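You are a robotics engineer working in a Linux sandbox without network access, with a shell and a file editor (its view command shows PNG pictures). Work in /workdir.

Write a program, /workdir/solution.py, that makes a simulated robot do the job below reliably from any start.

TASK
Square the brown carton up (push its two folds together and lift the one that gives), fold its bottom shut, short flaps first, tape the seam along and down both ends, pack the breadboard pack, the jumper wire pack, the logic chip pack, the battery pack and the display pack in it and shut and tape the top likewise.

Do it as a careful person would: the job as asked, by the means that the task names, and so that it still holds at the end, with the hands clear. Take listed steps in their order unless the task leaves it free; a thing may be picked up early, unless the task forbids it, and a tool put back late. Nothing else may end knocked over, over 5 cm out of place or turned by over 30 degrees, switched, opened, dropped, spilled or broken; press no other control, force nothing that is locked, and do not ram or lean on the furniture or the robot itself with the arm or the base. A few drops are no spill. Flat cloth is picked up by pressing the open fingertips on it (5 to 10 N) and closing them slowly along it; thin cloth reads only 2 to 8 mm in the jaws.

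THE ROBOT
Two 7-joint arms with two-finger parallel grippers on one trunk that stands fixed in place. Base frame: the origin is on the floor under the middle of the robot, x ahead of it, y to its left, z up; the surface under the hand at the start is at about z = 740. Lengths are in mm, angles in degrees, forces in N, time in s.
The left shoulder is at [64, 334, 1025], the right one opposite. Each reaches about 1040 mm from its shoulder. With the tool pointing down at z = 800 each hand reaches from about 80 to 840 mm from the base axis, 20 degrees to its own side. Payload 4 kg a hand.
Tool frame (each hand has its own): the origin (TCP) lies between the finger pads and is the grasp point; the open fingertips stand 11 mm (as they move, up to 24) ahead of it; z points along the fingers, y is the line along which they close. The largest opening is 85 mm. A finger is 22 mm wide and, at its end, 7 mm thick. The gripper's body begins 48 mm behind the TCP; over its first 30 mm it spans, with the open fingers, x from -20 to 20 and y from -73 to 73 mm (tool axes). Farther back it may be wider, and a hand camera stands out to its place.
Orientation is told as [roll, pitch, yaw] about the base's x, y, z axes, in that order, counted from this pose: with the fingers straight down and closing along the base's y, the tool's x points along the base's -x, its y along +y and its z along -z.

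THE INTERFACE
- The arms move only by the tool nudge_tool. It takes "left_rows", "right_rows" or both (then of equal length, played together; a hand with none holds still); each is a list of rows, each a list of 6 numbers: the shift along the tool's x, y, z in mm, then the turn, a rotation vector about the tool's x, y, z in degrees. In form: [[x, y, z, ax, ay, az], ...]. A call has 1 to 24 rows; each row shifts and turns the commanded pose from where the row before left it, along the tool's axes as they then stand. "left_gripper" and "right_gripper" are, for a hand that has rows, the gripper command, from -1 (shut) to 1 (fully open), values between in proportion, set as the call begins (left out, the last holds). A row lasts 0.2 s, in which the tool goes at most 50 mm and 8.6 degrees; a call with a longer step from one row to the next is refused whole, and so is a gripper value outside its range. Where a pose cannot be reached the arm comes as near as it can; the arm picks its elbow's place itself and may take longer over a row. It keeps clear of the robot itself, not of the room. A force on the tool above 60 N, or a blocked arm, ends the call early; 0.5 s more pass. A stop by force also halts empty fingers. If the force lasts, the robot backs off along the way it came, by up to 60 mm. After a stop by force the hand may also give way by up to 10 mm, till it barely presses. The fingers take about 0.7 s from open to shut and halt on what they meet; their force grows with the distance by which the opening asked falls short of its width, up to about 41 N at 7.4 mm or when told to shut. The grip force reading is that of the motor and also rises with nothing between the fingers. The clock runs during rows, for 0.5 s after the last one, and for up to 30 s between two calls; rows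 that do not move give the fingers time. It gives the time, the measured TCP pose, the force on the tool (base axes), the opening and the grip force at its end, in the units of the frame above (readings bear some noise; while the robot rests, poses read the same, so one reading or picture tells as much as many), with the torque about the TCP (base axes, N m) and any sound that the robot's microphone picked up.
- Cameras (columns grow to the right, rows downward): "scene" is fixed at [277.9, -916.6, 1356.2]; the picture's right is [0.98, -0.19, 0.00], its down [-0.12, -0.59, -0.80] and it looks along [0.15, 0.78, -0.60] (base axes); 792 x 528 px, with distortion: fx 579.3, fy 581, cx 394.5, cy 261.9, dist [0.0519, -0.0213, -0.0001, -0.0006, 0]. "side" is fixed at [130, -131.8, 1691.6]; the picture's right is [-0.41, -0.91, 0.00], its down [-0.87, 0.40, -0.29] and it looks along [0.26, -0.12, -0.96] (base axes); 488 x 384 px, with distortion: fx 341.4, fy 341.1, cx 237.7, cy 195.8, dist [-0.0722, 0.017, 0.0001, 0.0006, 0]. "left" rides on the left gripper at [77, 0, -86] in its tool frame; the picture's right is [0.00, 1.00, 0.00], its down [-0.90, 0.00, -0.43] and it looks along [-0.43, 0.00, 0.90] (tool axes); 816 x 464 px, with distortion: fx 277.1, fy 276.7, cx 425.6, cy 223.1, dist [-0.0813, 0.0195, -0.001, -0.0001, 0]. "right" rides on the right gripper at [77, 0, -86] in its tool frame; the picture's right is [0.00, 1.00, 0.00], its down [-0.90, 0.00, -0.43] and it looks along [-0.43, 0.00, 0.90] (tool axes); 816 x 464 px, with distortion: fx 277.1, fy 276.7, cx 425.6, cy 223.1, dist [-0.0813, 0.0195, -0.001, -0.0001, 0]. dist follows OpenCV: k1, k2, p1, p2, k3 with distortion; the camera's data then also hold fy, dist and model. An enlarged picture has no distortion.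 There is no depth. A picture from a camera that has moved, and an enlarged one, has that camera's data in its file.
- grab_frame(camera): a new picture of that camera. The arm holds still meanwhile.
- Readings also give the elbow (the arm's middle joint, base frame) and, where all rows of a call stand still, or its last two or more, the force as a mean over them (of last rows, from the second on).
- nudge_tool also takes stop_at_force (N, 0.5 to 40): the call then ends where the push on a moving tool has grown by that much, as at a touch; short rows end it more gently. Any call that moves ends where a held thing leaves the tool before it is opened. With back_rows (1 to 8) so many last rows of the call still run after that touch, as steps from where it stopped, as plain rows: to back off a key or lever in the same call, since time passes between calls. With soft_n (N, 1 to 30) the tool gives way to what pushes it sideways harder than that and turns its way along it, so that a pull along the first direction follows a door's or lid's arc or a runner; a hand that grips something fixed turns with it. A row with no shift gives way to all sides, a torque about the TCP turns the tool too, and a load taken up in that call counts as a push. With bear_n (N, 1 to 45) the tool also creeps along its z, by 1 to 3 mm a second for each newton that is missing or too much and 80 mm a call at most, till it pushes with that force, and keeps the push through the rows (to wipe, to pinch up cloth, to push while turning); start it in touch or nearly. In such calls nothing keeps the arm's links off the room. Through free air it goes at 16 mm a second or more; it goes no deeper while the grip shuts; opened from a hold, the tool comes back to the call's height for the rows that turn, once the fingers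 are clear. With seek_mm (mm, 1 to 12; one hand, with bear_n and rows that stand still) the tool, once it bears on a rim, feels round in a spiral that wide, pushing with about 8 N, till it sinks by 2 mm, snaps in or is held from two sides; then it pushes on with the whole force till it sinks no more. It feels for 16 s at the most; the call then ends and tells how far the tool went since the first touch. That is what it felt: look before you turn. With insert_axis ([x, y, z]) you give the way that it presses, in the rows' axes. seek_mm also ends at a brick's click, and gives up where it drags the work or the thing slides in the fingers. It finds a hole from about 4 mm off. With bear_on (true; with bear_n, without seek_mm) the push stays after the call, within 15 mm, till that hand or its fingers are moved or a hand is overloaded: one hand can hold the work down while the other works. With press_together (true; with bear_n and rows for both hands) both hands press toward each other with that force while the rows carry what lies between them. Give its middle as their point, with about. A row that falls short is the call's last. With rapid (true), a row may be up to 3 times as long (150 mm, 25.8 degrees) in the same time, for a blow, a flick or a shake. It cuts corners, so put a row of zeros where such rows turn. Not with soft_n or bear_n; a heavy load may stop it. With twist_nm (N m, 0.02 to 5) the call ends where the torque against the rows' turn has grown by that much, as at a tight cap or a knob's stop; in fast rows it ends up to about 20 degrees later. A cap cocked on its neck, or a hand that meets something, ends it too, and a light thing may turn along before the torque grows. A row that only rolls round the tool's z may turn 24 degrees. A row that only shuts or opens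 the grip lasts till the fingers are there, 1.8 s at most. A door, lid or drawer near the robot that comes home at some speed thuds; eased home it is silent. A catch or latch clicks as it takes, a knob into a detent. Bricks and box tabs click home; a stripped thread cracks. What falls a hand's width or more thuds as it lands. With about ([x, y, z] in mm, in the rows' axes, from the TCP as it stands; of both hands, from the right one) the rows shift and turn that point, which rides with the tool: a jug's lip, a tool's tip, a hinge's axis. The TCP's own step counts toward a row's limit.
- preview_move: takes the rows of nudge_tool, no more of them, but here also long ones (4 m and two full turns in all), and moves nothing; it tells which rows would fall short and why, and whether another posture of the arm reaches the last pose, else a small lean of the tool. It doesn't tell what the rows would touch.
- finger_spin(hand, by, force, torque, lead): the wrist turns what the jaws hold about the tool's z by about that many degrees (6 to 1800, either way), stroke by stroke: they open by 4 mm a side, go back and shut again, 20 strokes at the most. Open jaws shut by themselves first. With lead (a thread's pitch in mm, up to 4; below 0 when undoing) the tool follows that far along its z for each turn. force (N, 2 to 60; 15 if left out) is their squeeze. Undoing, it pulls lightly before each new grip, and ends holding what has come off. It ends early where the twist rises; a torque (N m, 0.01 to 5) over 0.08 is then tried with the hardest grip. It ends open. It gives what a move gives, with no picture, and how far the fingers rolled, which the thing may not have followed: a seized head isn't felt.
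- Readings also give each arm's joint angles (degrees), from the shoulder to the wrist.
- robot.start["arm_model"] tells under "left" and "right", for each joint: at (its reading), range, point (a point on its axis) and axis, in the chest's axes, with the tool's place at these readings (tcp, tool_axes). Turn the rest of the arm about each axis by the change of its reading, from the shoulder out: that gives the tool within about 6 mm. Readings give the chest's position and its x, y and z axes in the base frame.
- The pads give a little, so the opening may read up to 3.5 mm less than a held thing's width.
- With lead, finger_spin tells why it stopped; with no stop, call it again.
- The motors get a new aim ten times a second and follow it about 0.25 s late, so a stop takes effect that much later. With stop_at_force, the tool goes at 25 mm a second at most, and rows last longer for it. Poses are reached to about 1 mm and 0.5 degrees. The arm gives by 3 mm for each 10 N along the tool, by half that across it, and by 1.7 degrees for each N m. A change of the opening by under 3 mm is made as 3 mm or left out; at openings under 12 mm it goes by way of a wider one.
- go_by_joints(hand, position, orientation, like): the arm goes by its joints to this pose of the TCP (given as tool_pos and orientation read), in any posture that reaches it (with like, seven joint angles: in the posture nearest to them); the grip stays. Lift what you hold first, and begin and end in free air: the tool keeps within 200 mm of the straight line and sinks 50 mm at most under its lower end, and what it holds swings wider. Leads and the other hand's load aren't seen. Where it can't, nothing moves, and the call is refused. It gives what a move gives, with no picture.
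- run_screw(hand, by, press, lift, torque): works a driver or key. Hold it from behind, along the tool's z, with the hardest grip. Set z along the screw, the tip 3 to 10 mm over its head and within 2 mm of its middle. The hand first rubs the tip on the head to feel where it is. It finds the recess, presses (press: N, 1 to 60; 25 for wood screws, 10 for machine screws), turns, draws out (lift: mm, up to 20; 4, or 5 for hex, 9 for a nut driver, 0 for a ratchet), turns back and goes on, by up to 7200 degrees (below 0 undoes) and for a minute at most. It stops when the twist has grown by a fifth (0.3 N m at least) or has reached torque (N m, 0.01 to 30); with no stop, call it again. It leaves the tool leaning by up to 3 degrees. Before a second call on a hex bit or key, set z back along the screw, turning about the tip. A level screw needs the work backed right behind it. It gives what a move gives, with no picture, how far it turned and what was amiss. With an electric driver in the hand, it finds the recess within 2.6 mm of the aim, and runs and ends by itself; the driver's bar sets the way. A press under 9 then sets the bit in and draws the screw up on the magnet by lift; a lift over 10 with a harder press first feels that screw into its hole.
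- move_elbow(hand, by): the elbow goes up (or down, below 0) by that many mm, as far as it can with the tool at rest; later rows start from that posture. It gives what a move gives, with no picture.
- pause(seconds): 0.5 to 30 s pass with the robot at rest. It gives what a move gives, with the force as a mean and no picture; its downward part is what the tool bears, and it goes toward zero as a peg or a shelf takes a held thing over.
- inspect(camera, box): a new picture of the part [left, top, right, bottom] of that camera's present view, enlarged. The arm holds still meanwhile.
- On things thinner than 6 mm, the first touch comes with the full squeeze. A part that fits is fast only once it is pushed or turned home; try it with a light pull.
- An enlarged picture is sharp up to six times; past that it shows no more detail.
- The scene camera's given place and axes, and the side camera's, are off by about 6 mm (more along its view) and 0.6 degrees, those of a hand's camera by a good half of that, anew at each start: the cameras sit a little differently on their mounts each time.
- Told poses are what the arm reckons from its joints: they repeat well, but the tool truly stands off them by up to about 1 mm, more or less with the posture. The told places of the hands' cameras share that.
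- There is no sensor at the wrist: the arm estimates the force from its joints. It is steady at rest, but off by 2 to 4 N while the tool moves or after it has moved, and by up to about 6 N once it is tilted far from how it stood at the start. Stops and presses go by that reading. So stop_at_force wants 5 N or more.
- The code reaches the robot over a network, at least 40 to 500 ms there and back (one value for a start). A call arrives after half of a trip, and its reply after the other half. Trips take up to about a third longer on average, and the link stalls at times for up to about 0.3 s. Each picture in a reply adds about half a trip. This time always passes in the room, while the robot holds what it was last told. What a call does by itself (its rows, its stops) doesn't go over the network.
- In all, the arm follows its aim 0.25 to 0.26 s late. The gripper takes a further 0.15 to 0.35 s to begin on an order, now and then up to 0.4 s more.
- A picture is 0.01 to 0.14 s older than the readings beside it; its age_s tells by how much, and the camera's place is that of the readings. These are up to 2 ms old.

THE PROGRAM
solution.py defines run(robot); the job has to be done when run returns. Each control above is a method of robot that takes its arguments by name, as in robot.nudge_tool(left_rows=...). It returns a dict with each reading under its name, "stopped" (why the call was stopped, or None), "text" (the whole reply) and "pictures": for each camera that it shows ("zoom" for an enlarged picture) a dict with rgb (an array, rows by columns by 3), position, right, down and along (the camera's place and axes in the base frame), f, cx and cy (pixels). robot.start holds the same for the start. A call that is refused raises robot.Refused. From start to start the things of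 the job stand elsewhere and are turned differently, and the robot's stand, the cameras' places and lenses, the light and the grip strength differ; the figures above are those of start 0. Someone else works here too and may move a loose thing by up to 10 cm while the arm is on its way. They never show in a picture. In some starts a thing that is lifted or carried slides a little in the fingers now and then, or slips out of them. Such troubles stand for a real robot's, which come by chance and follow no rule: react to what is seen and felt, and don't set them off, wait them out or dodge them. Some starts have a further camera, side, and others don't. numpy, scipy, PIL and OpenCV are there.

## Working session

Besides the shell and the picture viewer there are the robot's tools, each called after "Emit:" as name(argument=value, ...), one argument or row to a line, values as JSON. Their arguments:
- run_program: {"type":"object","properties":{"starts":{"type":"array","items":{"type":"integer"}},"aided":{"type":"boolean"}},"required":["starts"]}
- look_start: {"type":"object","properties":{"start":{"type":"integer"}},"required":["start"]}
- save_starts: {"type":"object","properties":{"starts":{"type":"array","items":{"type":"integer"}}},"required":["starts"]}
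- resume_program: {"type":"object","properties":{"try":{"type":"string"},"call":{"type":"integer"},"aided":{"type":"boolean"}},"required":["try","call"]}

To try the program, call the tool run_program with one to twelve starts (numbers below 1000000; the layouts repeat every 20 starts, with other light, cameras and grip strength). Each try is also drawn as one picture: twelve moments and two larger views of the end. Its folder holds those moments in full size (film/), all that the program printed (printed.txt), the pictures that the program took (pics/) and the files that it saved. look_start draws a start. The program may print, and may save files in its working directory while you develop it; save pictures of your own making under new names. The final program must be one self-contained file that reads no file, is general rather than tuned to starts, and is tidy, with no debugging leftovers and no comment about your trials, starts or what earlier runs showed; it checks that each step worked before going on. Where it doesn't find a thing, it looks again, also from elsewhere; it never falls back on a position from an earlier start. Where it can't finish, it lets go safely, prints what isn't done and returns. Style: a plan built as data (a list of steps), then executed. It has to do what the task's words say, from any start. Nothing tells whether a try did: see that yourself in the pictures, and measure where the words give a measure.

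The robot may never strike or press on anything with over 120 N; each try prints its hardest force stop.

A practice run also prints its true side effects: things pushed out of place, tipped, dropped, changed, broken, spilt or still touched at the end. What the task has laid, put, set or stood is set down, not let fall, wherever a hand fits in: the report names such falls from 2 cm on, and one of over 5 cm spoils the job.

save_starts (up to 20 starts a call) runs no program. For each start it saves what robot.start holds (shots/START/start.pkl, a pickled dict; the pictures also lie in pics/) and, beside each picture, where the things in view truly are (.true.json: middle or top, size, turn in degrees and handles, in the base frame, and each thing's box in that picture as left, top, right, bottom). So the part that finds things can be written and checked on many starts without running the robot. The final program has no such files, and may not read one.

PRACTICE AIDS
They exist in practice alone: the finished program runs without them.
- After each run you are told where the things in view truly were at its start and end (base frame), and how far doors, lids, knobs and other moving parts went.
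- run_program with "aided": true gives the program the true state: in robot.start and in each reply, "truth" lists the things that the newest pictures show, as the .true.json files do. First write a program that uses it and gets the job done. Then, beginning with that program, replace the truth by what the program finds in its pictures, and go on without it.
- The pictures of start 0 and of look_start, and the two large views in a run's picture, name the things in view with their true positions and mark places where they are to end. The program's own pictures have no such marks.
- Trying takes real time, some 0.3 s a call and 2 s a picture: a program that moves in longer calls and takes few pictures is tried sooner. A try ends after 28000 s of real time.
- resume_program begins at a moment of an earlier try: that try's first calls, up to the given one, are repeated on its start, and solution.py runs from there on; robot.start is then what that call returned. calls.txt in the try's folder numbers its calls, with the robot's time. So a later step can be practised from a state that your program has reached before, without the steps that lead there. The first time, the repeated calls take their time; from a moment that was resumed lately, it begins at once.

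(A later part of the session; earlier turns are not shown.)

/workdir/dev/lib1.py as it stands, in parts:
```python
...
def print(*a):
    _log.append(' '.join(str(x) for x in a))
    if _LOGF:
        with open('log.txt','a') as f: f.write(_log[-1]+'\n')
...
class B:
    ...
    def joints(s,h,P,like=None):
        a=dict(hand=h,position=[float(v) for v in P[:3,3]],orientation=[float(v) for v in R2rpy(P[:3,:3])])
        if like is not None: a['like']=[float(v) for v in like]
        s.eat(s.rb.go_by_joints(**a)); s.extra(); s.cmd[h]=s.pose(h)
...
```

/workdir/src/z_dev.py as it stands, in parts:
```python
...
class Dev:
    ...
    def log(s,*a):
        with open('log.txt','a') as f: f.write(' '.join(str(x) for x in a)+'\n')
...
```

```bash
cd /workdir && cat src/c_real.py && cat src/b_model.py && cut -c1-220 runs/049_start5/log.txt | tail -40
```

```text
class Eyes:
    """Takes pictures and finds the things in them."""

    def __init__(self, arms):
        self.arms = arms
        self.fitted = {hand: [] for hand in HANDS}      # each fit of a hand camera's place, and how well it fitted
        self.mounts = {}
        for hand in HANDS:
            if arms.now['t'] > 1: continue  #dev
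            self.calibrate(hand, arms.now['pictures'][hand])
        self.scene = None       # the fixed camera's view when the carton was last measured
        self.looked = None      # and the time of it

    def calibrate(self, hand, picture):
        """Improve the camera's place on the hand by a picture of the open fingers."""
        self.fitted[hand].append(find_mount(picture, self.arms.pose(hand)))
        poses, shares = zip(*self.fitted[hand])
        place = np.average([pose[:3, 3] for pose in poses], 0, np.power(shares, 8) + 1e-9)
        self.mounts[hand] = T(place, poses[-1][:3, :3])

    def view(self, hand):
        picture = self.arms.picture(hand)
        if self.arms.opening(hand) > OPEN - 1 and len(self.fitted[hand]) < 5:
            self.calibrate(hand, picture)
        view = View(picture, self.arms.pose(hand) @ self.mounts[hand])
        view.hide_fingers(self.arms.pose(hand), self.arms.opening(hand))
        return view

    def survey(self):
        """The table's front and right edges, the tray, the flat carton and the gun; None for what isn't found."""
        left, right = self.view('left'), self.view('right')
        front, side = table_edges([left, right])
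        carton, share, _ = carton_in(left, lying_carton(T([450, -195, TABLE]), FLAT), 250, range(-48, 49, 6))
        dev.seen('survey', (front, side, share, [m[1] for h in HANDS for m in self.fitted[h]]))  #dev
        return front, side, front and tray_in(left, front), carton if share > 0.5 else None, gun_on_table(right)

    def carton(self, hand, guesses):
        """The carton by the model that fits best, or None. The first model has the benefit of the doubt."""
        view = self.view(hand)
        fits = [carton_in(view, guess) for guess in guesses]
        best = int(np.argmax([share + 3 * cover + 0.12 * (number == 0) for number, (_, share, cover) in enumerate(fits)]))
        found, share, cover = fits[best]
        dev.seen('carton', (guesses, fits, best))  #dev
        if share < 0.45 or cover < 0.7:
            return None
        self.scene = View(self.arms.picture('scene'))
        self.looked = self.arms.now['t']
        return found

    def just_looked(self):
        return self.looked == self.arms.now['t']

    def carton_has_moved(self, carton):
        """Whether the fixed camera now sees the mat where it saw the carton."""
        view = View(self.arms.picture('scene'))
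        bared = (silhouette(view, carton.corners(), 1) > 0) & card_mask(self.scene) & open_mat(view)
        if self.arms.holding['left']:
            bared &= silhouette(view, box(self.arms.pose('left'), np.full(3, 110)), 1) == 0
        count = cv2.morphologyEx(bared.astype(np.uint8), cv2.MORPH_OPEN, np.ones((2, 2), np.uint8)).sum()
        dev.seen('moved', count)  #dev
        return count > 150

    def tape(self, top, end):
        share = tape_share(self.view('left'), top, end)
        dev.seen('tape', (top, end, share))  #dev
        return share > 0.7

    def gun(self, near):
        found = gun_on_table(self.view('right'))
        dev.seen('gun', found)  #dev
        return found if found is not None and norm(found[:3, 3] - near[:3, 3]) < 250 else None

    def grip(self, grip):
        """How the right hand holds the gun by now; as before, if the picture doesn't tell."""
        found = gun_in_hand(self.view('right'), self.arms.pose('right'), grip)
        dev.seen('grip', (grip, found))  #dev
        return grip if found is None else found

    def pack(self, name, near, reach, tray=None):
        """A pack near a point: at that height, or, with the tray given, in the tray or on the mat beside it."""
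        view, pack = self.view('left'), PACKS[name]
        found = pack_in(view, pack, near if tray is None else np.r_[near[:2], TRAY_FLOOR + pack.size[2] / 2], reach)
        if found is not None and tray is not None and distance_to(tray, TRAY, found[:3, 3]) > 0:
            found = pack_in(view, pack, np.r_[found[:2, 3], TABLE + pack.size[2] / 2], 20)
        dev.seen('pack', (name, near, found))  #dev
        return found

    def pack_in_hand(self, name, held):
        """The pose of a pack in the left tool's frame, which was this when it was taken."""
        tool = self.arms.pose('left')
        found = pack_in_hand(self.view('left'), PACKS[name], tool @ held)
        dev.seen('pack', (name, (tool @ held)[:3, 3], found))  #dev
        return inv(tool) @ found


# ---------------------------------------------------------------- the things

LENGTH, WIDTH = 107.0, 76.5         # from the carton's middle to the middle of its end and long walls
CARD = 1.8                          # half the thickness of the card
FLAP = 75.0
FLAP_SHARES = 0.95, 0.94            # how much of its wall's width a long and a short flap have
LONG_HINGE, SHORT_HINGE = 46.0, 42.0
LID = LONG_HINGE + CARD             # from the carton's middle to the outside of its shut flaps
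FLAT = -87.0                        # the skew of the flat carton
ROLLER = 12.0                       # radius of the tape gun's roller
ROLLER_AT = np.array([141.5, -51., 0.])
HANDLE_AT = np.array([-45., -19.3, 0.])
HUB, HUB_AT = 36.7, np.array([35.5, 8.7, 24.5])      # radius and middle of the red disc in the roll
GUN_SIZE = np.array([307., 125., 58.])      # as it lies on its side
GUN_LEAN = 32                       # how far back the hand leans when it takes the gun for taping
TAB = 45.0                          # how far the tape runs down each end
TRAY = np.array([290., 180., 12.])
TRAY_FLOOR = TABLE + 4
LABEL, LABEL_AT = 24.2, 4.5         # the length of the white label on a pack, and how far it is off the middle

Pack = namedtuple('Pack', 'size hues stack')
PACKS = {'breadboard pack': Pack((86, 56, 18), (200, 236), 0),
         'jumper wire pack': Pack((76, 44, 28), (14, 34), 1),
         'logic chip pack': Pack((62, 42, 24), (95, 150), 1),
         'battery pack': Pack((66, 50, 26), (38, 64), 0),
         'display pack': Pack((52, 40, 22), (-15, 13), 0)}


def box(pose, size):
    """The corners of a box's six faces."""
    square = np.array([(-1, -1), (1, -1), (1, 1), (-1, 1)])
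    faces = [np.roll(np.c_[np.full(4, side), square], axis, 1) for axis in range(3) for side in (-1, 1)]
    return at(pose, np.array(faces) * size / 2)


def distance_to(pose, size, points):
    """How far, on the table, the nearest of the points lies from a box."""
    beyond = abs(at(inv(pose), points)[..., :2]) - np.array(size[:2]) / 2
    return (norm(np.maximum(beyond, 0), axis=-1) + np.minimum(beyond.max(-1), 0)).min()


class Carton(namedtuple('Carton', 'frame skew flaps under', defaults=(0., np.zeros(4), np.zeros(4)))):
    """The carton. Its frame has x across, y along the seam and z toward the end being worked on.

    skew: how far it is out of square; flaps: how far those of that end are folded in, the long ones
    (left, right) and then the short ones (near, far); under: those of the other end.
    """

    def top(self):
        """The frame of the upper flaps' outside, once they are shut."""
        return self.frame @ T([0, 0, LID])

    def ground(self):
        """The frame of the wall on which it lies, with y toward the left fold."""
        return T(np.r_[at(self.frame, [0, -75 * sin(self.skew), 0])[:2], TABLE], Rz(heading(self.frame[:3, 1]) - 90))

    def faces(self):
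        """The corners of both faces of the four walls and the eight flaps, in the carton's frame."""
        across, along = np.array([cos(self.skew), sin(self.skew), 0]), np.array([0, 1., 0])
        middle = np.array([-WIDTH * across, WIDTH * across, -LENGTH * along, LENGTH * along])
        half = np.array([LENGTH * along] * 2 + [WIDTH * across] * 2)
        out = np.array([[-1, 0, 0], [1, 0, 0], [across[1], -across[0], 0], [-across[1], across[0], 0]])
        hinge = np.outer([LONG_HINGE] * 2 + [SHORT_HINGE] * 2, UP)
        panels = [(middle - hinge, half, 2 * hinge, out)]
        for sign, folds in ((1, self.flaps[:, None]), (-1, self.under[:, None])):
            panels.append((middle + sign * hinge, half * np.repeat(FLAP_SHARES, 2)[:, None],
                           FLAP * (sign * UP * cos(folds) - out * sin(folds)), out * cos(folds) + sign * UP * sin(folds)))
        root, half, reach, normal = (np.concatenate(part) for part in zip(*panels))
        corners = np.stack([root - half, root + half, root + half + reach, root - half + reach], 1)
        return np.concatenate([corners + side * CARD * normal[:, None] for side in (-1, 1)])

    def corners(self):
        return at(self.frame, self.faces())

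    def highest(self):
        return self.corners()[..., 2].max()

    def rest_height(self, axes):
        """The height of the middle when the carton, turned like this, touches the table."""
        return TABLE - (self.faces() @ axes[2]).min()

    def folded(self, left, right, short):
        return self._replace(flaps=np.array([left, right, short, short], float))

    def varied(self, numbers):
        """The carton shifted in x and y, turned, skewed and with its flaps folded further by these numbers."""
        skew = self.skew + numbers[3]
        rise = WIDTH * (cos(skew) - cos(self.skew)) * abs(self.frame[2, 0])
        frame = T(self.frame[:3, 3] + [numbers[0], numbers[1], rise], Rz(numbers[2]) @ self.frame[:3, :3])
        return Carton(frame, skew, self.flaps + numbers[4:], self.under)


def lying_carton(ground, skew):
    """The carton as it lies on a long wall, with its bottom toward the robot."""
    return Carton(ground @ T([0, 75 * sin(skew), CARD + WIDTH * cos(skew)], Ry(-90)), skew)


def gun_grip(lean):
    """The tool's pose in the gun's frame (x to the nose, z up as it lies) when it takes the handle."""
    return T(HANDLE_AT, attitude(0, lean, 180))


def gun_upright(u, z, lean):
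    """The gun's pose in the frame of the carton's top, with its roller at (0, u, z)."""
    return T([0, u, z], Rx(-lean) @ Ry(90)) @ T(-ROLLER_AT)


  J#68 left [-14  70 -67 112 -71  -6 169]
clamped #68 t143 |l d(3.1,7.0,-0.3) F(-0,14,1) w40 |r d(1.7,-7.9,-0.5) F(-2,-14,1) w41 | C(345,-222,861)y-100 t90
turned #70 t151 |l d(4.1,7.5,-1.4) F(1,14,-2) w40 |r d(-0.5,-7.0,-0.9) F(1,-14,-0) w41 | C(419,-236,913)y-101 t179
  TXT#71 the left wrist leant on something, up to 5 N
set #72 t153 |l d(1.2,-0.2,0.5) F(1,-1,-3) w39 |r d(-1.3,-0.0,0.3) F(-2,1,-1) w40 | C(417,-236,895)y-100 t180
  carton #76 0 of 0.82/0.97 0.11/0.66 at (415.8,-234.9) yaw -10.6 moved (-0.2,0.1) skew 0.2 flaps [-3. -0.  0.  0.] err (-1.2,0.6,0.1)
== 3 fold the short bottom flaps (after call 77, t161)
  J#78 right [-10  58  -9  49  -2 118   3]
  TXT#78 right hand out of reach, approached as far as the arm can: row 11 (row 11: joint 6 at its end (1 is at the shoulder); short by 16.0 mm and 8.0 degrees)
TROUBLE a pose was out of reach ['fold_short_flaps:1286', 'turn_carton:1262', 'move:265']
trouble #78 t165 |l d(0.0,0.0,0.0) F(0,-1,-1) w85 |r d(0.0,0.0,0.0) F(3,3,-1) w50 | C(417,-236,895)y-100 t180 [51.2, 20.0, 3.2, 89.1, -13.5, 47.8, 28.7] [-10.3, 58.3, -9.0, 48.8, -2.5, 117.7, 3.4]
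  TXT#81 right hand out of reach, approached as far as the arm can: row 1 (row 1: joint 6 at its end (1 is at the shoulder); short by 22.0 mm and 1.0 degrees)
  TXT#82 right hand out of reach, approached as far as the arm can: row 1 (row 1: joint 6 at its end (1 is at the shoulder); short by 15.0 mm and 0.0 degrees)
  carton #85 0 of 0.83/0.97 at (416.1,-234.7) yaw -10.4 moved (0.3,0.2) skew 0.2 flaps [-3. -0.  0.  0.] err (-0.9,0.8,0.1)
  TXT#87 right hand out of reach, approached as far as the arm can: row 11 (row 11: joint 6 at its end (1 is at the shoulder); short by 13.0 mm and 7.0 degrees)
TROUBLE a pose was out of reach ['fold_short_flaps:1286', 'turn_carton:1262', 'move:265']
trouble #87 t175 |l d(0.0,0.0,0.0) F(1,-2,-3) w85 |r d(0.0,0.0,0.0) F(2,2,-2) w50 | C(417,-236,895)y-100 t180 [51.7, 20.1, 4.3, 88.4, -14.4, 49.0, 29.7] [-10.8, 58.1, -10.4, 48.8, -2.1, 117.4, 3.2]
  TXT#90 right hand out of reach, approached as far as the arm can: row 1 (row 1: joint 6 at its end (1 is at the shoulder); short by 22.0 mm and 1.0 degrees)
  TXT#91 right hand out of reach, approached as far as the arm can: row 1 (row 1: joint 6 at its end (1 is at the shoulder); short by 15.0 mm and 0.0 degrees)
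  carton #94 0 of 0.83/0.97 at (416.1,-234.5) yaw -10.4 moved (0.0,0.1) skew 0.2 flaps [-3. -0.  0.  0.] err (-0.9,1.0,0.1)
  TXT#96 right hand out of reach, approached as far as the arm can: row 11 (row 11: joint 6 at its end (1 is at the shoulder); short by 13.0 mm and 7.0 degrees)
TROUBLE a pose was out of reach ['fold_short_flaps:1286', 'turn_carton:1262', 'move:265']
trouble #96 t185 |l d(0.0,0.0,0.0) F(-1,-2,-1) w85 |r d(0.0,0.0,0.0) F(3,2,-3) w50 | C(417,-236,895)y-100 t180 [51.3, 20.1, 3.5, 88.5, -13.7, 48.7, 28.7] [-10.5, 58.1, -9.7, 48.6, -2.4, 117.6, 3.1]
  TXT#99 right hand out of reach, approached as far as the arm can: row 1 (row 1: joint 6 at its end (1 is at the shoulder); short by 22.0 mm and 1.0 degrees)
  TXT#100 right hand out of reach, approached as far as the arm can: row 1 (row 1: joint 6 at its end (1 is at the shoulder); short by 14.0 mm and 0.0 degrees)
  carton #103 0 of 0.86/0.97 at (416.3,-234.8) yaw -10.5 moved (0.2,-0.2) skew 0.2 flaps [-3. -0.  0.  0.] err (-0.7,0.7,0.1)
  TXT#105 right hand out of reach, approached as far as the arm can: row 10 (row 10: joint 6 at its end (1 is at the shoulder); short by 3.0 mm and 2.0 degrees)
TROUBLE a pose was out of reach ['fold_short_flaps:1286', 'turn_carton:1262', 'move:265']
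trouble #105 t195 |l d(0.0,0.0,0.0) F(0,-2,-1) w85 |r d(0.0,0.0,0.0) F(2,1,-2) w50 | C(417,-236,895)y-100 t180 [51.0, 20.5, 2.7, 87.7, -13.0, 49.1, 27.8] [-10.9, 58.0, -10.6, 48.6, -1.7, 117.7, 1.5]
  TXT#108 right hand out of reach, approached as far as the arm can: row 1 (row 1: joint 6 at its end (1 is at the shoulder); short by 22.0 mm and 1.0 degrees)
  TXT#109 right hand out of reach, approached as far as the arm can: row 1 (row 1: joint 6 at its end (1 is at the shoulder); short by 14.0 mm and 0.0 degrees)
  gun #111 (474.4,-667.6) -1 err (-0.6,1.4) -0.5
  gun #113 (474.5,-667.4) -1 err (-0.5,1.6) -0.6
gun #118 t212 |l d(0.0,-0.1,-0.2) F(-0,-1,-1) w85 |r d(-2.0,1.1,0.4) F(-2,-0,-3) w22 M-0.23 R(9.8,-440.2,234.1) | C(417,-236,895)y-100 t180
  J#119 right [-66  41 -38 131 -38 -21  61]
  grip #121 (2.1,-0.6,-29.8) lean 41.7
  J#123 right [-70  58 -41 139 -14 -48  50]
  TXT#123 stopped in row 6 (right hand): touch
down #123 t217 |l d(0.0,0.0,0.0) F(1,-1,-2) w85 |r d(0.0,0.0,0.0) F(-3,-2,1) w22 M0.13 R(20.3,-384.5,230.1) | C(417,-236,895)y-100 t180 (-0.3,1.2,0.4)
  gun #126 (509.6,-571.6) -20 err (-0.4,1.4) -0.6
```

```bash
cd /workdir && grep -n "== 2" runs/049_start5/log.txt; awk '/== 2 /,/== 3 /' runs/049_start5/log.txt | cut -c1-260 | head -30; grep -c leant runs/049_*/log.txt; grep -h leant runs/049_*/log.txt | cut -c1-150 | head -30
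```

```text
22:== 2 stand it bottom up (after call 45, t94)
== 2 stand it bottom up (after call 45, t94)
  J#46 left [ 58  28  14 130  23 -35   2]
clamped #49 t104 |l d(-1.5,6.0,-0.5) F(-4,9,0) w41 |r d(3.2,-8.3,-0.4) F(5,-10,0) w40 | C(478,-274,742)y-68 t0
  J#51 left [  16   73   -9   60  121  -95 -121]
turned #51 t109 |l d(4.1,7.7,-0.7) F(3,14,-1) w41 |r d(-0.5,-6.4,-1.0) F(-0,-13,-2) w41 | C(344,-221,880)y-101 t90
  TXT#52 the left forearm leant on something, up to 4 N
  TXT#53 stopped in row 3 (left hand): the held thing left the tool; the commanded pose is now the measured one
set #54 t112 |l d(0.5,-0.2,-0.1) F(1,-0,-4) w40 |r d(-0.1,-0.3,0.2) F(2,2,-1) w40 | C(342,-222,861)y-100 t90
TROUBLE go_by_joints was refused: it found no way there; nothing moved ['stand_bottom_up:1243', 'check_turned:1239', 'expect:1041', 'look_at_carton:1029', 'go:306', 'fly:292', 'call:163']
trouble #57 t119 |l d(-0.1,0.3,0.4) F(1,1,-2) w40 |r d(-0.0,0.3,0.1) F(2,2,0) w40 | C(342,-222,861)y-100 t90 [12.0, 52.3, -10.7, 58.0, 116.9, -106.6, -140.9] [-24.1, 22.4, -8.9, 62.2, -4.7, 101.3, -55.0]
  carton #63 0 of 0.85/0.91 at (417.6,-234.8) yaw -10.1 moved (1.6,0.2) skew 0.2 flaps [-0. -0. -1. -0.] err (-0.4,0.2,0.0)
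  J#65 right [-91  39 -47 121 -37  58 172]
  J#68 left [-14  70 -67 112 -71  -6 169]
clamped #68 t143 |l d(3.1,7.0,-0.3) F(-0,14,1) w40 |r d(1.7,-7.9,-0.5) F(-2,-14,1) w41 | C(345,-222,861)y-100 t90
turned #70 t151 |l d(4.1,7.5,-1.4) F(1,14,-2) w40 |r d(-0.5,-7.0,-0.9) F(1,-14,-0) w41 | C(419,-236,913)y-101 t179
  TXT#71 the left wrist leant on something, up to 5 N
set #72 t153 |l d(1.2,-0.2,0.5) F(1,-1,-3) w39 |r d(-1.3,-0.0,0.3) F(-2,1,-1) w40 | C(417,-236,895)y-100 t180
  carton #76 0 of 0.82/0.97 0.11/0.66 at (415.8,-234.9) yaw -10.6 moved (-0.2,0.1) skew 0.2 flaps [-3. -0.  0.  0.] err (-1.2,0.6,0.1)
== 3 fold the short bottom flaps (after call 77, t161)
runs/049_start1/log.txt:0
runs/049_start11/log.txt:0
runs/049_start14/log.txt:0
runs/049_start15/log.txt:0
runs/049_start19/log.txt:0
runs/049_start2/log.txt:0
runs/049_start3/log.txt:0
runs/049_start5/log.txt:2
runs/049_start6/log.txt:0
runs/049_start7/log.txt:2
  TXT#52 the left forearm leant on something, up to 4 N
  TXT#71 the left wrist leant on something, up to 5 N
  TXT#415 the right upper arm leant on something, up to 30 N
  TXT#416 the right upper arm leant on something, up to 8 N
```

```bash
cd /workdir && cat src/z_dev.py && cat dev/dry3.py
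```

```text
import pickle, copy, traceback
np.set_printoptions(precision=1, suppress=True, linewidth=170)
def f1(v): return '('+','.join('%.1f'%x for x in v)+')'
class Dev:
    dry=False
    def __init__(s): s.n=0; s.truth={}; s.fresh=set(); s.static={}; s.kept=[]; s.end='bottom'; s.zooms=True; s.lastq={}; s.first=0; s.last=99; s.k=0; s.pics=0
    def log(s,*a):
        with open('log.txt','a') as f: f.write(' '.join(str(x) for x in a)+'\n')
    def eat(s,r):
        s.fresh=set()
        for t in r.get('truth',[]) or []: s.truth[t['name']]=t; s.fresh.add(t['name'])
    def called(s,arms,name,r):
        s.n+=1; s.eat(r)
        if name=='grab_frame':
            s.pics+=1; s.lastpic=list(r['pictures'])[0]
            if s.lastpic!='scene': s.handnow={k:v for k,v in r.items() if k not in('pictures','truth','arm_model','text')}; s.handtruth={n:s.truth[n] for n in s.fresh}; s.handpic=(s.n,s.lastpic)
        if name in('nudge_tool','go_by_joints') and not s.dry:
            for h in HANDS:
                q=np.array(r[h+'_joint angles']); print(s.n,h[0],*q.round().astype(int),file=open('joints.txt','a')); m=min((np.array([175,126,175,145,175,117,175])-abs(q)).min(),q[3]-2)
                if (m<4 or q[5]<0) and norm(q-s.lastq.get(h,0))>40: s.log('  J#%d'%s.n,h,q.round().astype(int)); s.lastq[h]=q
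        for l in r['text'].split('\n'):
            k=l.split(':')[0]
            if l and not any(k.endswith(x) for x in ('tool_pos','orientation','wrist_force','moment','opening','gripper_force','joint angles','elbow','chest position','chest axes','mean force','stops so far',"tool's z of")) and k!='t' and name in('nudge_tool','go_by_joints','pause'):
                s.log('  TXT#%d'%s.n,l[:200].replace("the force on the tool changed by as much as was asked; the commanded pose now lies on the row's line, as far along as the tool got",'touch'))
    def cs(s):
        o=[]
        for n in sorted(s.fresh):
            t=s.truth[n]
            if n=='brown carton': o.append('C(%d,%d,%d)y%d t%d'%(*t['centre'],t['yaw'],t['tilt']))
            elif n.startswith('brown carton') and 'now' in t:
                k=''.join(w[0] for w in n.split()[2:])
                if k in('bw','rw') or (k=='lw' and abs(t['now']-90)<1.5): continue
                if abs(t['now'])>=1.5 and abs(t['now']-90)>=1: o.append(k+'=%d'%round(t['now']))
        return ' '.join(o)
    def note(s,tag,*extra):
        if s.dry: return
        a=s.job.arms; R=s.job.carton.frame[:3,:3].T if s.job.carton is not None and s.job.carton.frame[2,2]>.9 else np.eye(3)
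        o='%s #%d t%.0f'%(tag,s.n,a.now['t'])
        for h in HANDS: o+=' |%s d%s F%s w%.0f'%(h[0],f1(R@a.give(h)),'('+','.join('%.0f'%x for x in R@a.force(h))+')',a.opening(h))
        if a.holding['right']: o+=' M%.2f'%(R@a.now['right_moment'])[0]+' R'+f1(at(inv(s.job.carton.top())@a.pose('right')@inv(s.job.grip),ROLLER_AT))
        s.log(o,'|',s.cs(),*extra)
    def zoom(s,top,size=480,c='scene'):
        if s.dry or not s.zooms: return
        a=s.job.arms; pic=s.job.eyes.scene; z=norm(top[:3,3]-pic.pose[:3,3]); u,v=pic.pixels(top[:3,3])[0]; w=size/z*pic.lens[0,0]/2
        W,H=pic.size; hh=w*H/W
        u=np.clip(u,min(w,W/2),max(W-w,W/2)); v=np.clip(v,min(hh,H/2),max(H-hh,H/2))
        a.call('inspect',camera=c,box=[int(max(0,u-w)),int(max(0,v-hh)),int(min(W,u+w)),int(min(H,v+hh))])
    def seen(s,kind,x):
        T_=s.handtruth; o=''
        if kind=='carton':
            guesses,fits,best=x; c=fits[best][0]; x=([tuple(g) for g in guesses],[(tuple(f[0]),*f[1:]) for f in fits],best)
            o='%d of %s'%(best,' '.join('%.2f/%.2f'%f[1:] for f in fits))+' at %s yaw %.1f moved %s skew %.1f flaps %s'%(f1(c.frame[:2,3]),heading(c.frame[:3,1])-90 if abs(c.frame[2,1])<.5 else heading(c.frame[:3,0]),f1((c.frame-guesses[0].frame)[:2,3]),c.skew,c.flaps.round())
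            W=[T_.get(n) for n in('brown carton','brown carton back wall','brown carton left wall','brown carton right wall')]
            for a,b in (W[:2],W[2:]):
                if a and b: o+=' err %s'%f1(c.frame[:3,3]-np.add(a['centre'],b['centre'])/2); break
        elif kind=='gun':
            t=T_.get('red tape gun'); o='None' if x is None else f1(x[:2,3])+' %.0f'%heading(x[:3,0])+(' err %s %.1f'%(f1(x[:2,3]-t['centre'][:2]),heading(x[:3,0])-t['yaw']) if t else '')
        elif kind=='grip': o='None' if x[1] is None else f1(at(gun_grip(32)@inv(x[1]),ROLLER_AT)-ROLLER_AT)+' lean %.1f'%norm(lean_and_facing(x[1])[0])
        elif kind=='pack':
            t=T_.get(x[0]); f=x[2]; o=x[0][:5]+(' None' if f is None else ' %s off %s'%(f1(f[:3,3]),f1(f[:3,3]-x[1]))+(' err %s %.1f'%(f1(f[:3,3]-t['centre']),wrap(heading(f[:3,0])-t['yaw']-90,180)) if t else ''))+' %s'%np.round(dev_rim[1:],2).tolist()
        elif kind=='tape': o='%d %.2f %s'%(x[1],x[2],np.round(dev_rim[1],2).tolist())
        elif kind=='moved':
            if x<40: return
            o=x
        else: o=np.round(np.hstack([np.nan if v is None else v for v in x]),2).tolist()
        s.log('  %s #%d'%(kind,s.n),o)
        s.kept.append(dict(kind=kind,x=x,pic=s.handpic,now=s.handnow,truth=T_,mounts=dict(s.job.eyes.mounts),k=s.k)); pickle.dump(s.kept,open('seen.pkl','wb'))
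    def save(s,k):
        j=s.job; d={a:b for a,b in j.__dict__.items() if a not in('arms','eyes','carton')}
        st=dict(job=d,carton=j.carton and tuple(j.carton),holding=j.arms.holding,end=s.end,n=s.n,k=k,eyes={a:b for a,b in j.eyes.__dict__.items() if a in('mounts','fitted')})
        pickle.dump(st,open('state_%d.pkl'%k,'wb'))
    def load(s,blob):
        import base64,zlib; st=pickle.loads(zlib.decompress(base64.b64decode(blob))); j=s.job; j.__dict__.update(st['job']); j.arms.holding=st['holding']; s.end=st['end']; s.n=st['n']; j.eyes.__dict__.update(st['eyes'])
        if st['carton']: j.carton=Carton(*st['carton'])
        j.eyes.scene=View(j.arms.picture('scene')); s.first=st['k']
    def begin(s,job):
        s.job=job; s.dry=type(job.arms.robot).__name__=='Dry'; s.eat(job.arms.now); setup(job)
    def step(s,k,what):
        if s.first<=k<=s.last:
            s.k=k
            if not s.dry: s.save(k)
            s.log('== %d %s (after call %d, t%.0f)'%(k,what,s.n,s.job.arms.now['t'])); return True
    def trouble(s,e):
        s.log('TROUBLE',e,[f.name+':%d'%f.lineno for f in traceback.extract_tb(e.__traceback__)][1:]); s.note('trouble',s.job.arms.now['left_joint angles'],s.job.arms.now['right_joint angles'])
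        if s.dry: raise SystemExit
        s.job.arms.picture('scene')
dev=Dev()
def setup(job): pass
"""dry3.py layouts [code]: the whole job on an ideal robot with ideal eyes; prints the least margins per place in the code"""
import os; os.environ['OMP_NUM_THREADS']=os.environ['OPENBLAS_NUM_THREADS']='1'
from dry import *
import traceback,linecache
SRC=''.join(open('/workdir/src/%s.py'%n).read() for n in('a_base','b_model','c_view','c_eyes','c_real','d_job','e_run','z_dev')); LINES=SRC.split('\n')
LAY=pickle.load(open('/workdir/dev/layouts.pkl','rb'))
def boxgap(S,P,size):
    q=abs((S[:,:3]-P[:3,3])@P[:3,:3])-np.array(size)/2; d=np.linalg.norm(np.maximum(q,0),axis=1)+np.minimum(q.max(1),0)-S[:,3]; return d.min(),int(d.argmin())
def one(start,code=''):
    os.makedirs('/tmp/dry%d'%start,exist_ok=True); os.chdir('/tmp/dry%d'%start); open('log.txt','w')
    G={'__name__':'sol','print':lambda *a:None}; exec(SRC,G); L=LAY[start]['L']; ed=LAY[start]['edges']; W={}; dev=G['dev']
    def tp(n,off=90): return T(L[n]['centre'],Rz(L[n]['yaw']+off))
    world=dict(gun=tp('red tape gun',0)); tray=tp('black goods tray'); F=tp('brown carton'); F[2,3]=740
    class Eyes:
        def __init__(s,arms): s.arms=arms; s.looked=None
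        def survey(s): return ed[0],ed[1],tray,G['lying_carton'](F,-87),world['gun']
        def carton(s,hand,g): s.arms.pause(.5); s.looked=s.arms.now['t']; return g[0]
        def just_looked(s): return s.looked==s.arms.now['t']
        def carton_has_moved(s,c): return False
        def tape(s,*a): return True
        def gun(s,near): world['gun']=near; return near
        def grip(s,g):
            l=np.linalg.norm(G['lean_and_facing'](g)[0]); return G['gun_grip'](G.get('SLID',36) if l>25 else l)
        def pack(s,n,near,reach,tray=None): return tp(n)
        def pack_in_hand(s,n,h): return h
    G['Eyes']=Eyes; exec(code,G)
    oldmove=G['Arms'].move
    def move(s,*a,**k): rb.free=k.get('step',45)>=45; return oldmove(s,*a,**k)
    G['Arms'].move=move
    def tag():
        fs=[f for f in traceback.extract_stack() if f.filename=='<string>' and f.name not in('call','move','move_one','both','roll','run','carry_out','go','fly','expect','check_turned','<listcomp>')]
        return '%s:%d'%(fs[-1].name,fs[-1].lineno)+('/%d'%dev.k if fs[-1].name in('tumble','look_at_carton') else '')
    def warn(kind,m,lim,info=''):
        if m<lim:
            k=(tag(),kind)
            if k not in W or m<W[k][0]: W[k]=(m,info)
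    NH=len(col.hand(50)); fing=np.array([i%14<6 and i<28 for i in range(NH+14)])
    class Dry_(Dry):
        def nudge_tool(s,**a):
            job=dev.job; lastw=dict(s.w)
            for h in HANDS:
                if h+'_gripper' in a: s.w[h]=42.5*(a[h+'_gripper']+1)
                if s.w[h]<1 and s.P[h][2,3]<800 and lastw[h]>30: s.w[h]=22 if h=='right' else lastw[h]-14
            for k in range(len(a.get('left_rows',a.get('right_rows')))):
                moved=False
                for h in HANDS:
                    r=a.get(h+'_rows',[0]*99)[k]
                    if np.any(np.abs(r)>1e-6):
                        assert np.linalg.norm(r[:3])<=50 and np.linalg.norm(r[3:])<=8.6
                        s.P[h]=s.P[h]@T(r[:3],Rot.from_rotvec(r[3:],degrees=True).as_matrix()); warn(h[0]+'-joint',s.track(h),2,s.q[h].round().astype(int).tolist()); moved=True
                        warn(h[0]+'-jump',-s.jump,-40,s.q[h].round().astype(int).tolist())
                s.t+=.2
                if not moved: continue
                A={h:col.arm(h,s.P[h],s.q[h],s.w[h]) for h in HANDS}; B=dict(A)
                if job.arms.holding['right']: B['right']=np.vstack([A['right'],col.put(col.gun(),s.P['right']@inv(job.grip))])
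                g=col.gap(B['left'],B['right']); warn('hands',g[0],8,[g[1].round().tolist()]+[s.q[h].round().astype(int).tolist() for h in HANDS])
                t=tag()
                for h in HANDS:
                    S=B[h]; body=A[h][~fing]
                    warn(h[0]+'-table',(body[:,2]-body[:,3]).min()-740,6)
                    d=(np.cos(np.radians(36))*(ed[0]+340-S[:,0])+np.sin(np.radians(36))*(S[:,2]-740)-S[:,3])+999*((S[:,1]<-400)|(S[:,2]-S[:,3]>1005)); warn(h[0]+'-leaflet',d.min(),0,int(d.argmin()))
                    if 'pack' not in t:
                        warn(h[0]+'-tray',*boxgap(S,tray,(290,180,12))[:1],4)
                    for n,p in G['PACKS'].items():
                        if n not in job.packed and not('pack' in t and n==[m for m in G['PACKS'] if m not in job.packed][0]): g=boxgap(S,tp(n),p.size); warn(h[0]+'-pack',g[0],4,g[1])
                    if not job.arms.holding['right'] and 'gun' not in t:
                        g=col.gap(S,col.put(col.gun(),world['gun'])); warn(h[0]+'-gun',g[0],10,g[1].round().tolist())
                    if s.free and job.carton is not None and dev.k>1:
                        c=job.carton.corners(); u=np.linspace(0,1,9)[:,None,None,None]; v=np.linspace(0,1,4)[:,None,None]
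                        P=(c[:,0]+u*(c[:,1]-c[:,0])+v*(c[:,3]-c[:,0])).reshape(-1,3); g=col.gap(S,np.c_[P,0*P[:,0]]); warn(h[0]+'-carton',g[0],4)
            s.t+=.8; return s.rep()
    Dry_.__name__='Dry'; rb=Dry_(start); rb.G=G
    try: G['run'](rb)
    except SystemExit: pass
    log=open('log.txt').read()
    return start,W,rb.t,log[log.find('TROUBLE'):] if 'TROUBLE' in log else '',dev.job.place
if __name__=='__main__':
    from multiprocessing import Pool
    starts=range(20) if sys.argv[1]=='all' else [int(x) for x in sys.argv[1].split(',')]
    R=Pool(2).starmap(one,[(s,sys.argv[2] if len(sys.argv)>2 else '') for s in starts]); K={}
    for s,W,t,tr,pl in R:
        if tr: print(s,tr)
        for k,v in W.items(): K.setdefault(k,[]).append((v[0],s,v[1]))
    print('times',[int(r[2]) for r in R])
    for k,v in sorted(K.items(),key=lambda kv:int(kv[0][0].split(':')[1].split('/')[0])):
        v.sort(key=lambda x:x[0]); print(*k,'|',LINES[int(k[0].split(':')[1].split('/')[0])-1].strip()[:38],'|','n=%d'%len(v),' '.join('%d:%.0f'%(s,m) for m,s,i in v[:5]),v[0][2])
```

```bash
cd /workdir && for s in 1 7; do echo "--- $s"; grep -n "TROUBLE" runs/049_start$s/log.txt | cut -c1-170; done; n=$(grep -n "lost what" runs/049_start1/log.txt | head -1 | cut -d: -f1); sed -n "$((n-16)),$((n+10))p" runs/049_start1/log.txt | cut -c1-230
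```

```text
--- 1
67:TROUBLE the tape is missing on the near end ['tape_seam:1564', 'check_tape:1573']
220:TROUBLE the tape does not hold the flaps shut ['tape_seam:1563']
227:TROUBLE the right hand lost what it held ['tape_seam:1526', 'move:263', 'check_holds:284']
--- 7
83:TROUBLE the right hand lost what it held ['put_gun_down:1489', 'lay_gun:1468', 'move:263', 'check_holds:284']
201:TROUBLE the tape is missing on the near end ['tape_seam:1564', 'check_tape:1573']
end #396 t763 |l d(0.5,0.3,11.3) F(-8,4,17) w86 |r d(0.2,0.6,2.0) F(1,-0,-1) w22 M0.97 R(0.3,-100.3,9.9) | C(370,-179,787)y39 t90
  TXT#397 heard: rip
over #397 t767 |l d(0.9,0.6,11.4) F(-7,4,16) w86 |r d(0.7,-1.5,0.6) F(2,-7,-8) w22 M-0.80 R(1.0,-119.6,-13.3) | C(371,-179,787)y39 t90
  TXT#398 heard: rip, snap, rip
down #398 t769 |l d(1.1,1.0,11.2) F(-6,4,17) w86 |r d(0.4,-1.2,-0.2) F(1,-9,-8) w22 M-0.92 R(1.1,-119.1,-48.9) | C(371,-179,787)y39 t90
  TXT#399 heard: snap
cut #399 t773 |l d(1.2,1.1,11.2) F(-5,5,17) w86 |r d(-0.1,-1.6,0.7) F(1,-8,-6) w22 M-0.95 R(-0.1,-127.5,-45.4) | C(371,-179,787)y39 t90
away #403 t779 |l d(0.2,0.8,-1.1) F(-1,4,-2) w85 |r d(-0.0,1.3,-0.2) F(0,-2,-6) w22 M0.03 R(149.4,-120.0,59.2) | C(371,-179,787)y39 t90
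  carton #409 1 of 0.75/0.96 0.88/0.97 at (420.1,-239.6) yaw -51.5 moved (3.7,-7.1) skew 0.4 flaps [76. 76. 88. 88.] err (0.1,-1.6,0.8)
TROUBLE the tape does not hold the flaps shut ['tape_seam:1563']
trouble #410 t787 |l d(-0.2,-0.3,0.6) F(1,2,-0) w85 |r d(0.2,1.3,-0.2) F(2,-1,-7) w22 M0.11 R(450.8,-77.1,133.3) | C(371,-179,787)y39 t90 [51.4, 28.5, -2.1, 87.7, -9.3, 40.2, 22.8] [-53.5, 15.9, -3.8, 114.1, -41.9, 35.2, 81.0]
  grip #416 (2.7,-0.1,1.2) lean 32.7
  carton #418 0 of 0.88/0.96 at (420.2,-239.6) yaw -51.5 moved (0.1,0.0) skew 0.4 flaps [75. 75. 88. 88.] err (0.2,-1.6,0.8)
straddle #422 t802 |l d(0.7,-0.6,10.3) F(-6,2,14) w86 |r d(0.1,0.0,0.1) F(0,-0,-6) w22 M-0.18 R(450.6,-78.6,132.1) | C(371,-179,787)y39 t90
  TXT#423 heard: thud
  TXT#423 stopped in row 5 (right hand): the held thing left the tool; the commanded pose is now the measured one
TROUBLE the right hand lost what it held ['tape_seam:1526', 'move:263', 'check_holds:284']
trouble #423 t804 |l d(0.0,0.0,0.0) F(-1,3,2) w85 |r d(0.0,0.0,0.0) F(1,-1,-1) w0 | C(371,-179,787)y39 t90 [83.5, 51.2, 26.8, 73.6, -3.1, 41.0, -46.6] [-5.8, 13.0, 24.5, 103.8, -27.5, 61.9, 25.0]
  gun #429 (499.8,-470.9) -5 err (-0.2,5.1) 1.3
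  J#430 right [-72  44 -58 137 -54 -27  86]
  gun #431 (501.1,-473.5) -6 err (1.1,2.5) 0.3
gun #436 t826 |l d(-0.1,0.1,-0.4) F(2,4,-1) w85 |r d(0.3,-0.8,-0.9) F(1,-1,-6) w22 M-0.10 R(368.8,-16.9,132.5) | C(371,-179,787)y39 t90
  grip #438 (-1.7,0.2,1.7) lean 31.7
  carton #440 0 of 0.93/0.97 at (421.0,-240.5) yaw -51.4 moved (0.8,-0.9) skew 0.6 flaps [75. 75. 88. 88.] err (1.0,-2.5,0.8)
straddle #444 t836 |l d(0.8,0.1,10.3) F(-3,3,14) w86 |r d(-0.4,-0.5,0.8) F(0,-1,-6) w22 M0.02 R(391.0,11.7,135.0) | C(371,-179,787)y39 t90
  grip #447 (-1.5,0.3,1.3) lean 31.8
free #448 t843 |l d(1.0,-0.0,10.3) F(-3,3,14) w86 |r d(-0.4,0.4,0.9) F(0,-0,-7) w22 M-0.08 R(-0.7,129.5,-44.2) | C(371,-179,787)y39 t90
```

```bash
cd /workdir && n=$(grep -n "lost what" runs/049_start7/log.txt | head -1 | cut -d: -f1); sed -n "$((n-12)),$((n+14))p" runs/049_start7/log.txt | cut -c1-230; for s in 1 2 3 5 6 7 11 14 15 19; do c=$(grep -m1 "^clamped" runs/049_start$s/log.txt | sed 's/.*#\([0-9]*\) .*/\1/'); echo $s $(grep -E "^($((c-3))|$c|$((c+2))) l" runs/049_start$s/joints.txt | cut -d' ' -f3- | tr '\n' '|') $(grep -m1 "^clamped" runs/049_start$s/log.txt | sed 's/.*| C/C/'); done
```

```text
down #140 t323 |l d(3.5,0.3,12.4) F(-1,3,17) w86 |r d(0.3,-1.4,-0.3) F(2,-6,-2) w22 M-0.98 R(1.1,-118.5,-48.3) | C(345,-228,861)y-143 t90 ftf=-2
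  TXT#141 heard: snap
cut #141 t327 |l d(3.4,0.4,12.4) F(-1,3,17) w86 |r d(-0.7,-0.8,-0.7) F(3,-8,-2) w22 M-0.80 R(-0.4,-127.3,-46.9) | C(345,-228,861)y-143 t90 ftf=-2
  J#143 right [-66  17 -11 103 -17 118  15]
away #145 t334 |l d(0.2,0.0,-0.9) F(-0,1,1) w85 |r d(0.1,1.0,0.2) F(1,-0,-2) w22 M-0.46 R(149.9,-119.4,60.2) | C(344,-226,861)y-143 t90
  carton #149 0 of 0.74/0.96 0.76/0.96 at (388.2,-288.6) yaw -52.9 moved (3.6,-8.6) skew -1.1 flaps [90. 90. 90. 90.] err (-0.8,-0.6,0.0)
  tape #151 0 1.00 [0.19, 0.31, 0.44, 0.48]
  tape #153 -1 1.00 [0.24, 0.25, 0.26, 0.27]
  tape #155 1 1.00 [0.29, 0.3, 0.3, 0.31]
== 6 put the tape gun down (after call 155, t348)
  TXT#157 heard: thud
  TXT#157 stopped in row 5 (right hand): the held thing left the tool; the commanded pose is now the measured one
TROUBLE the right hand lost what it held ['put_gun_down:1489', 'lay_gun:1468', 'move:263', 'check_holds:284']
trouble #157 t352 |l d(0.0,0.0,0.0) F(0,3,1) w85 |r d(0.0,0.0,0.0) F(1,-2,-2) w0 | C(344,-226,861)y-143 t90 [27.0, 38.9, -23.5, 70.0, 4.2, 51.0, 25.2] [-86.1, 40.7, -23.8, 109.8, -44.2, 25.1, 108.6]
== 7 turn the carton on its end (after call 161, t358)
  carton #164 0 of 0.72/0.96 at (388.1,-289.0) yaw -52.7 moved (-0.1,-0.3) skew -1.1 flaps [90. 90. 90. 90.] err (-0.9,-1.0,0.0)
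  J#166 left [116  35  54 121  -5  -9 -11]
  J#167 left [ 96  43  20 125 -41 -38  20]
clamped #169 t378 |l d(-6.9,-1.9,-1.0) F(-16,4,5) w41 |r d(9.0,-2.5,0.5) F(17,-0,-0) w40 | C(344,-227,861)y-143 t90
turned #171 t384 |l d(-2.9,7.0,-0.5) F(-12,13,2) w40 |r d(5.8,-7.0,-0.1) F(14,-11,-1) w41 | C(400,-206,865)y164 t90
set #173 t387 |l d(-0.1,-0.3,-0.2) F(2,2,2) w40 |r d(0.3,-1.6,0.9) F(2,-1,-2) w40 | C(399,-205,849)y-98 t91
  carton #179 0 of 0.62/0.95 0.34/0.83 at (386.6,-281.7) yaw -97.7 moved (1.6,-1.3) skew -1.1 flaps [90. 90. 90. 90.] err (-0.9,-0.7,1.7)
== 8 turn the carton on its bottom (after call 180, t401)
  J#181 left [ -7  54 -68 118 -32  -8 111]
  J#181 right [-95  43 -45 122 -31  59 175]
clamped #184 t412 |l d(2.7,6.9,-0.0) F(4,15,5) w40 |r d(0.2,-9.3,0.2) F(-1,-17,3) w40 | C(400,-207,849)y-97 t91
turned #186 t418 |l d(2.6,7.9,-1.5) F(1,15,2) w40 |r d(-0.7,-8.4,-1.1) F(0,-18,-1) w41 | C(388,-239,805)y-4 t90
1 -8 53 -58 109 36 -4 43|5 62 -43 106 34 -17 47|-4 94 -76 59 4 76 26| C(487,-291,742)y-90 t0
2 -9 46 -53 120 29 -14 43|4 58 -39 117 27 -28 50|-4 93 -76 58 3 77 27| clamped #49 t109 |l d(1.3,7.0,-0.7) F(2,13,5) w32 |r d(3.0,-10.2,-0.5) F(1,-14,-4) w41 |
3 24 28 -16 134 34 -37 16|34 49 -10 131 23 -53 30|-6 103 -95 67 24 74 13| C(421,-246,742)y-80 t0
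5 58 28 14 130 23 -35 2|61 49 15 126 13 -52 7|16 73 -9 60 121 -95 -121| C(478,-274,742)y-68 t0
6 -14 60 -61 117 38 -5 54|-4 65 -50 115 36 -15 56|-3 92 -74 57 0 78 28| C(413,-252,742)y-98 t0
7 47 31 -1 124 37 -34 4|52 49 2 120 26 -47 14|19 73 -14 63 121 -89 -121| C(394,-342,742)y-85 t0
11 13 44 -34 106 34 -14 22|23 56 -23 101 29 -26 28|2 98 -88 40 14 89 23| C(554,-329,742)y-79 t0
14 -15 61 -62 116 35 -3 58|-5 66 -52 114 34 -13 60|-5 91 -72 67 -2 70 30| C(418,-247,742)y-98 t0
15 -18 65 -65 112 29 3 67|-10 70 -57 110 30 -5 68|-2 90 -66 57 -7 78 32| C(446,-241,742)y-98 t0
19 -11 64 -63 107 36 2 56|-2 69 -54 104 36 -6 57|-5 91 -72 67 -1 70 30| C(455,-288,742)y-98 t0
```

```bash
cd /workdir && cat > dev/tumj.py <<'E'
import sys,glob,re
for d in sorted(glob.glob('/workdir/runs/'+sys.argv[1])):
    try: L=open(d+'/log.txt').read(); J={(int(l.split()[0]),l.split()[1]):l.split()[2:] for l in open(d+'/joints.txt')}
    except OSError: continue
    cl=[int(x) for x in re.findall(r'^clamped #(\d+)',L,re.M)]; se=[int(x) for x in re.findall(r'^turned #(\d+)',L,re.M)]
    for h in sys.argv[2]:
        print(d.split('/')[-1][-7:],h,' || '.join(' '.join(J[c,h][i] for i in(2,4,5))+' > '+' '.join(J[s,h][i] for i in(2,4,5)) for c,s in zip(cl,se)))
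E
python3 dev/tumj.py '049*' l; python3 dev/tumj.py '047*' l;  python3 dev/tumj.py '049*' r; grep -B7 -A3 "leant" runs/049_start7/log.txt | cut -c1-200; grep -E "^41[456] " runs/049_start7/joints.txt
```

```text
_start1 l -43 34 -17 > -76 4 76 || -2 138 47 > -47 151 -73 || -73 -47 -21 > -26 -54 74
start11 l -23 29 -26 > -88 14 89 || 35 9 -42 > 3 108 -101 || -65 -59 -6 > -23 -53 82
start14 l -52 34 -13 > -72 -2 70 || -1 124 49 > -50 152 -68 || -78 -42 -30 > -26 -56 70
start15 l -57 30 -5 > -66 -7 78 || -2 141 47 > -46 150 -75 || -73 -47 -19 > -25 -54 76
start19 l -54 36 -6 > -72 -1 70 || 6 121 45 > -50 153 -68 || -78 -41 -32 > -26 -56 70
_start2 l -39 27 -28 > -76 3 77 || 0 140 48 > -47 151 -74 || -74 -47 -21 > -25 -54 74
_start3 l -10 23 -53 > -95 24 74 || 2 125 47 > -50 152 -68 || -78 -44 -31 > -24 -57 72
_start5 l 15 13 -52 > -9 121 -95 || -67 -71 -6 > -16 -52 91
_start6 l -50 36 -15 > -74 0 78 || -1 141 47 > -46 150 -75 || 31 -118 66 > 15 -87 98
_start7 l 2 26 -47 > -14 121 -89 || 20 -41 -34 > -99 30 66 || -65 -25 -20 > -36 -47 64
_start0 l -24 33 -32 > -88 16 71 || 22 -35 -37 > -99 31 67 || -79 -45 -31 > -24 -58 71
start10 l -10 20 -57 > -99 28 75 || 21 -40 -39 > -94 26 66 || -78 -42 -31 > -26 -56 70
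start11 l -25 28 -26 > -84 10 89 || 15 2 -45 > -16 124 -93 || -69 -62 -12 > -23 -53 82
start14 l 
_start4 l -6 25 -42 > -98 27 73 || 24 -30 -36 > -100 32 67 || -75 -40 -28 > -27 -56 69
_start5 l 19 5 -52 > -8 120 -96 || 32 -14 -39 > -6 115 -92 || -74 -48 -22 > -25 -54 75
_start8 l -38 33 -30 > -79 8 71 || 15 134 42 > -50 152 -67 || -80 -45 -33 > -25 -56 71
_start9 l -33 32 -27 > -82 10 78 || 32 -13 -40 > -6 115 -93 || -74 -47 -21 > -25 -53 75
_start1 r -51 -11 49 > -26 -19 92 || -49 -5 79 > -21 -23 92 || -55 -22 25 > -25 -14 97
start11 r -45 -12 74 > -22 -24 98 || -68 10 75 > -40 -13 93 || -57 -22 25 > -25 -17 104
start14 r -56 -4 29 > -32 -15 88 || -52 -1 79 > -23 -21 89 || -55 -17 26 > -27 -12 93
start15 r -66 18 28 > -44 -8 89 || -46 -8 78 > -19 -25 93 || -55 -23 24 > -25 -15 97
start19 r -55 -6 38 > -31 -16 89 || -51 -2 80 > -22 -22 89 || -55 -16 26 > -27 -12 93
_start2 r -65 10 47 > -40 -11 89 || -49 -5 77 > -21 -23 92 || -55 -22 25 > -25 -14 97
_start3 r -55 -2 50 > -29 -17 89 || -52 -2 79 > -23 -21 89 || -56 -17 25 > -27 -12 93
_start5 r -67 14 74 > -41 -11 89 || -58 -16 28 > -29 -16 88
_start6 r -57 -2 30 > -33 -16 91 || -48 -6 78 > -21 -24 93 || -54 -24 27 > -24 -15 98
_start7 r -54 1 62 > -29 -14 95 || -52 0 81 > -23 -17 94 || -53 -15 35 > -26 -9 99
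  tape #399 -1 0.00 [0.01, 0.01, 0.02, 0.03]
TROUBLE the tape is missing on the near end ['tape_seam:1564', 'check_tape:1573']
trouble #399 t824 |l d(0.4,0.3,0.4) F(1,2,0) w85 |r d(1.2,-0.3,0.0) F(-1,-1,-6) w22 M-0.24 R(545.5,-150.2,133.5) | C(339,-228,787)y39 t90 [80.6, 46.5, 5.5, 65.5, -0.8, 43.4, -7.4] [-67.5, 30.3, -2.2, 
  grip #405 (0.9,-1.4,-7.7) lean 34.7
  carton #407 0 of 0.80/0.97 at (387.8,-287.8) yaw -50.8 moved (0.3,-0.1) skew 1.0 flaps [90. 90. 90. 90.] err (-0.7,-0.8,0.8)
straddle #411 t839 |l d(1.1,-0.8,10.6) F(-5,2,13) w86 |r d(-0.4,-0.2,0.7) F(-1,-2,-6) w22 M-0.18 R(544.5,-150.0,132.4) | C(339,-228,787)y39 t90
  grip #414 (1.1,-0.9,-17.2) lean 37.7
  TXT#415 the right upper arm leant on something, up to 30 N
free #415 t847 |l d(1.1,-0.3,10.5) F(-5,1,12) w86 |r d(0.8,-0.5,0.3) F(0,-2,-3) w22 M0.11 R(0.5,128.6,-44.8) | C(339,-228,787)y39 t90
  TXT#416 the right upper arm leant on something, up to 8 N
  TXT#416 heard: rip
wall #416 t849 |l d(1.9,-2.1,10.4) F(-2,1,13) w86 |r d(0.7,1.4,1.5) F(0,3,-3) w22 M0.82 R(1.0,117.4,-44.6) | C(338,-231,787)y39 t90
  TXT#417 heard: rip
415 l 86 56 28 63 -4 48 -51
415 r -5 51 -3 63 -35 104 -46
416 l 87 56 28 63 -4 48 -51
416 r -7 48 -3 67 -34 102 -42
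```

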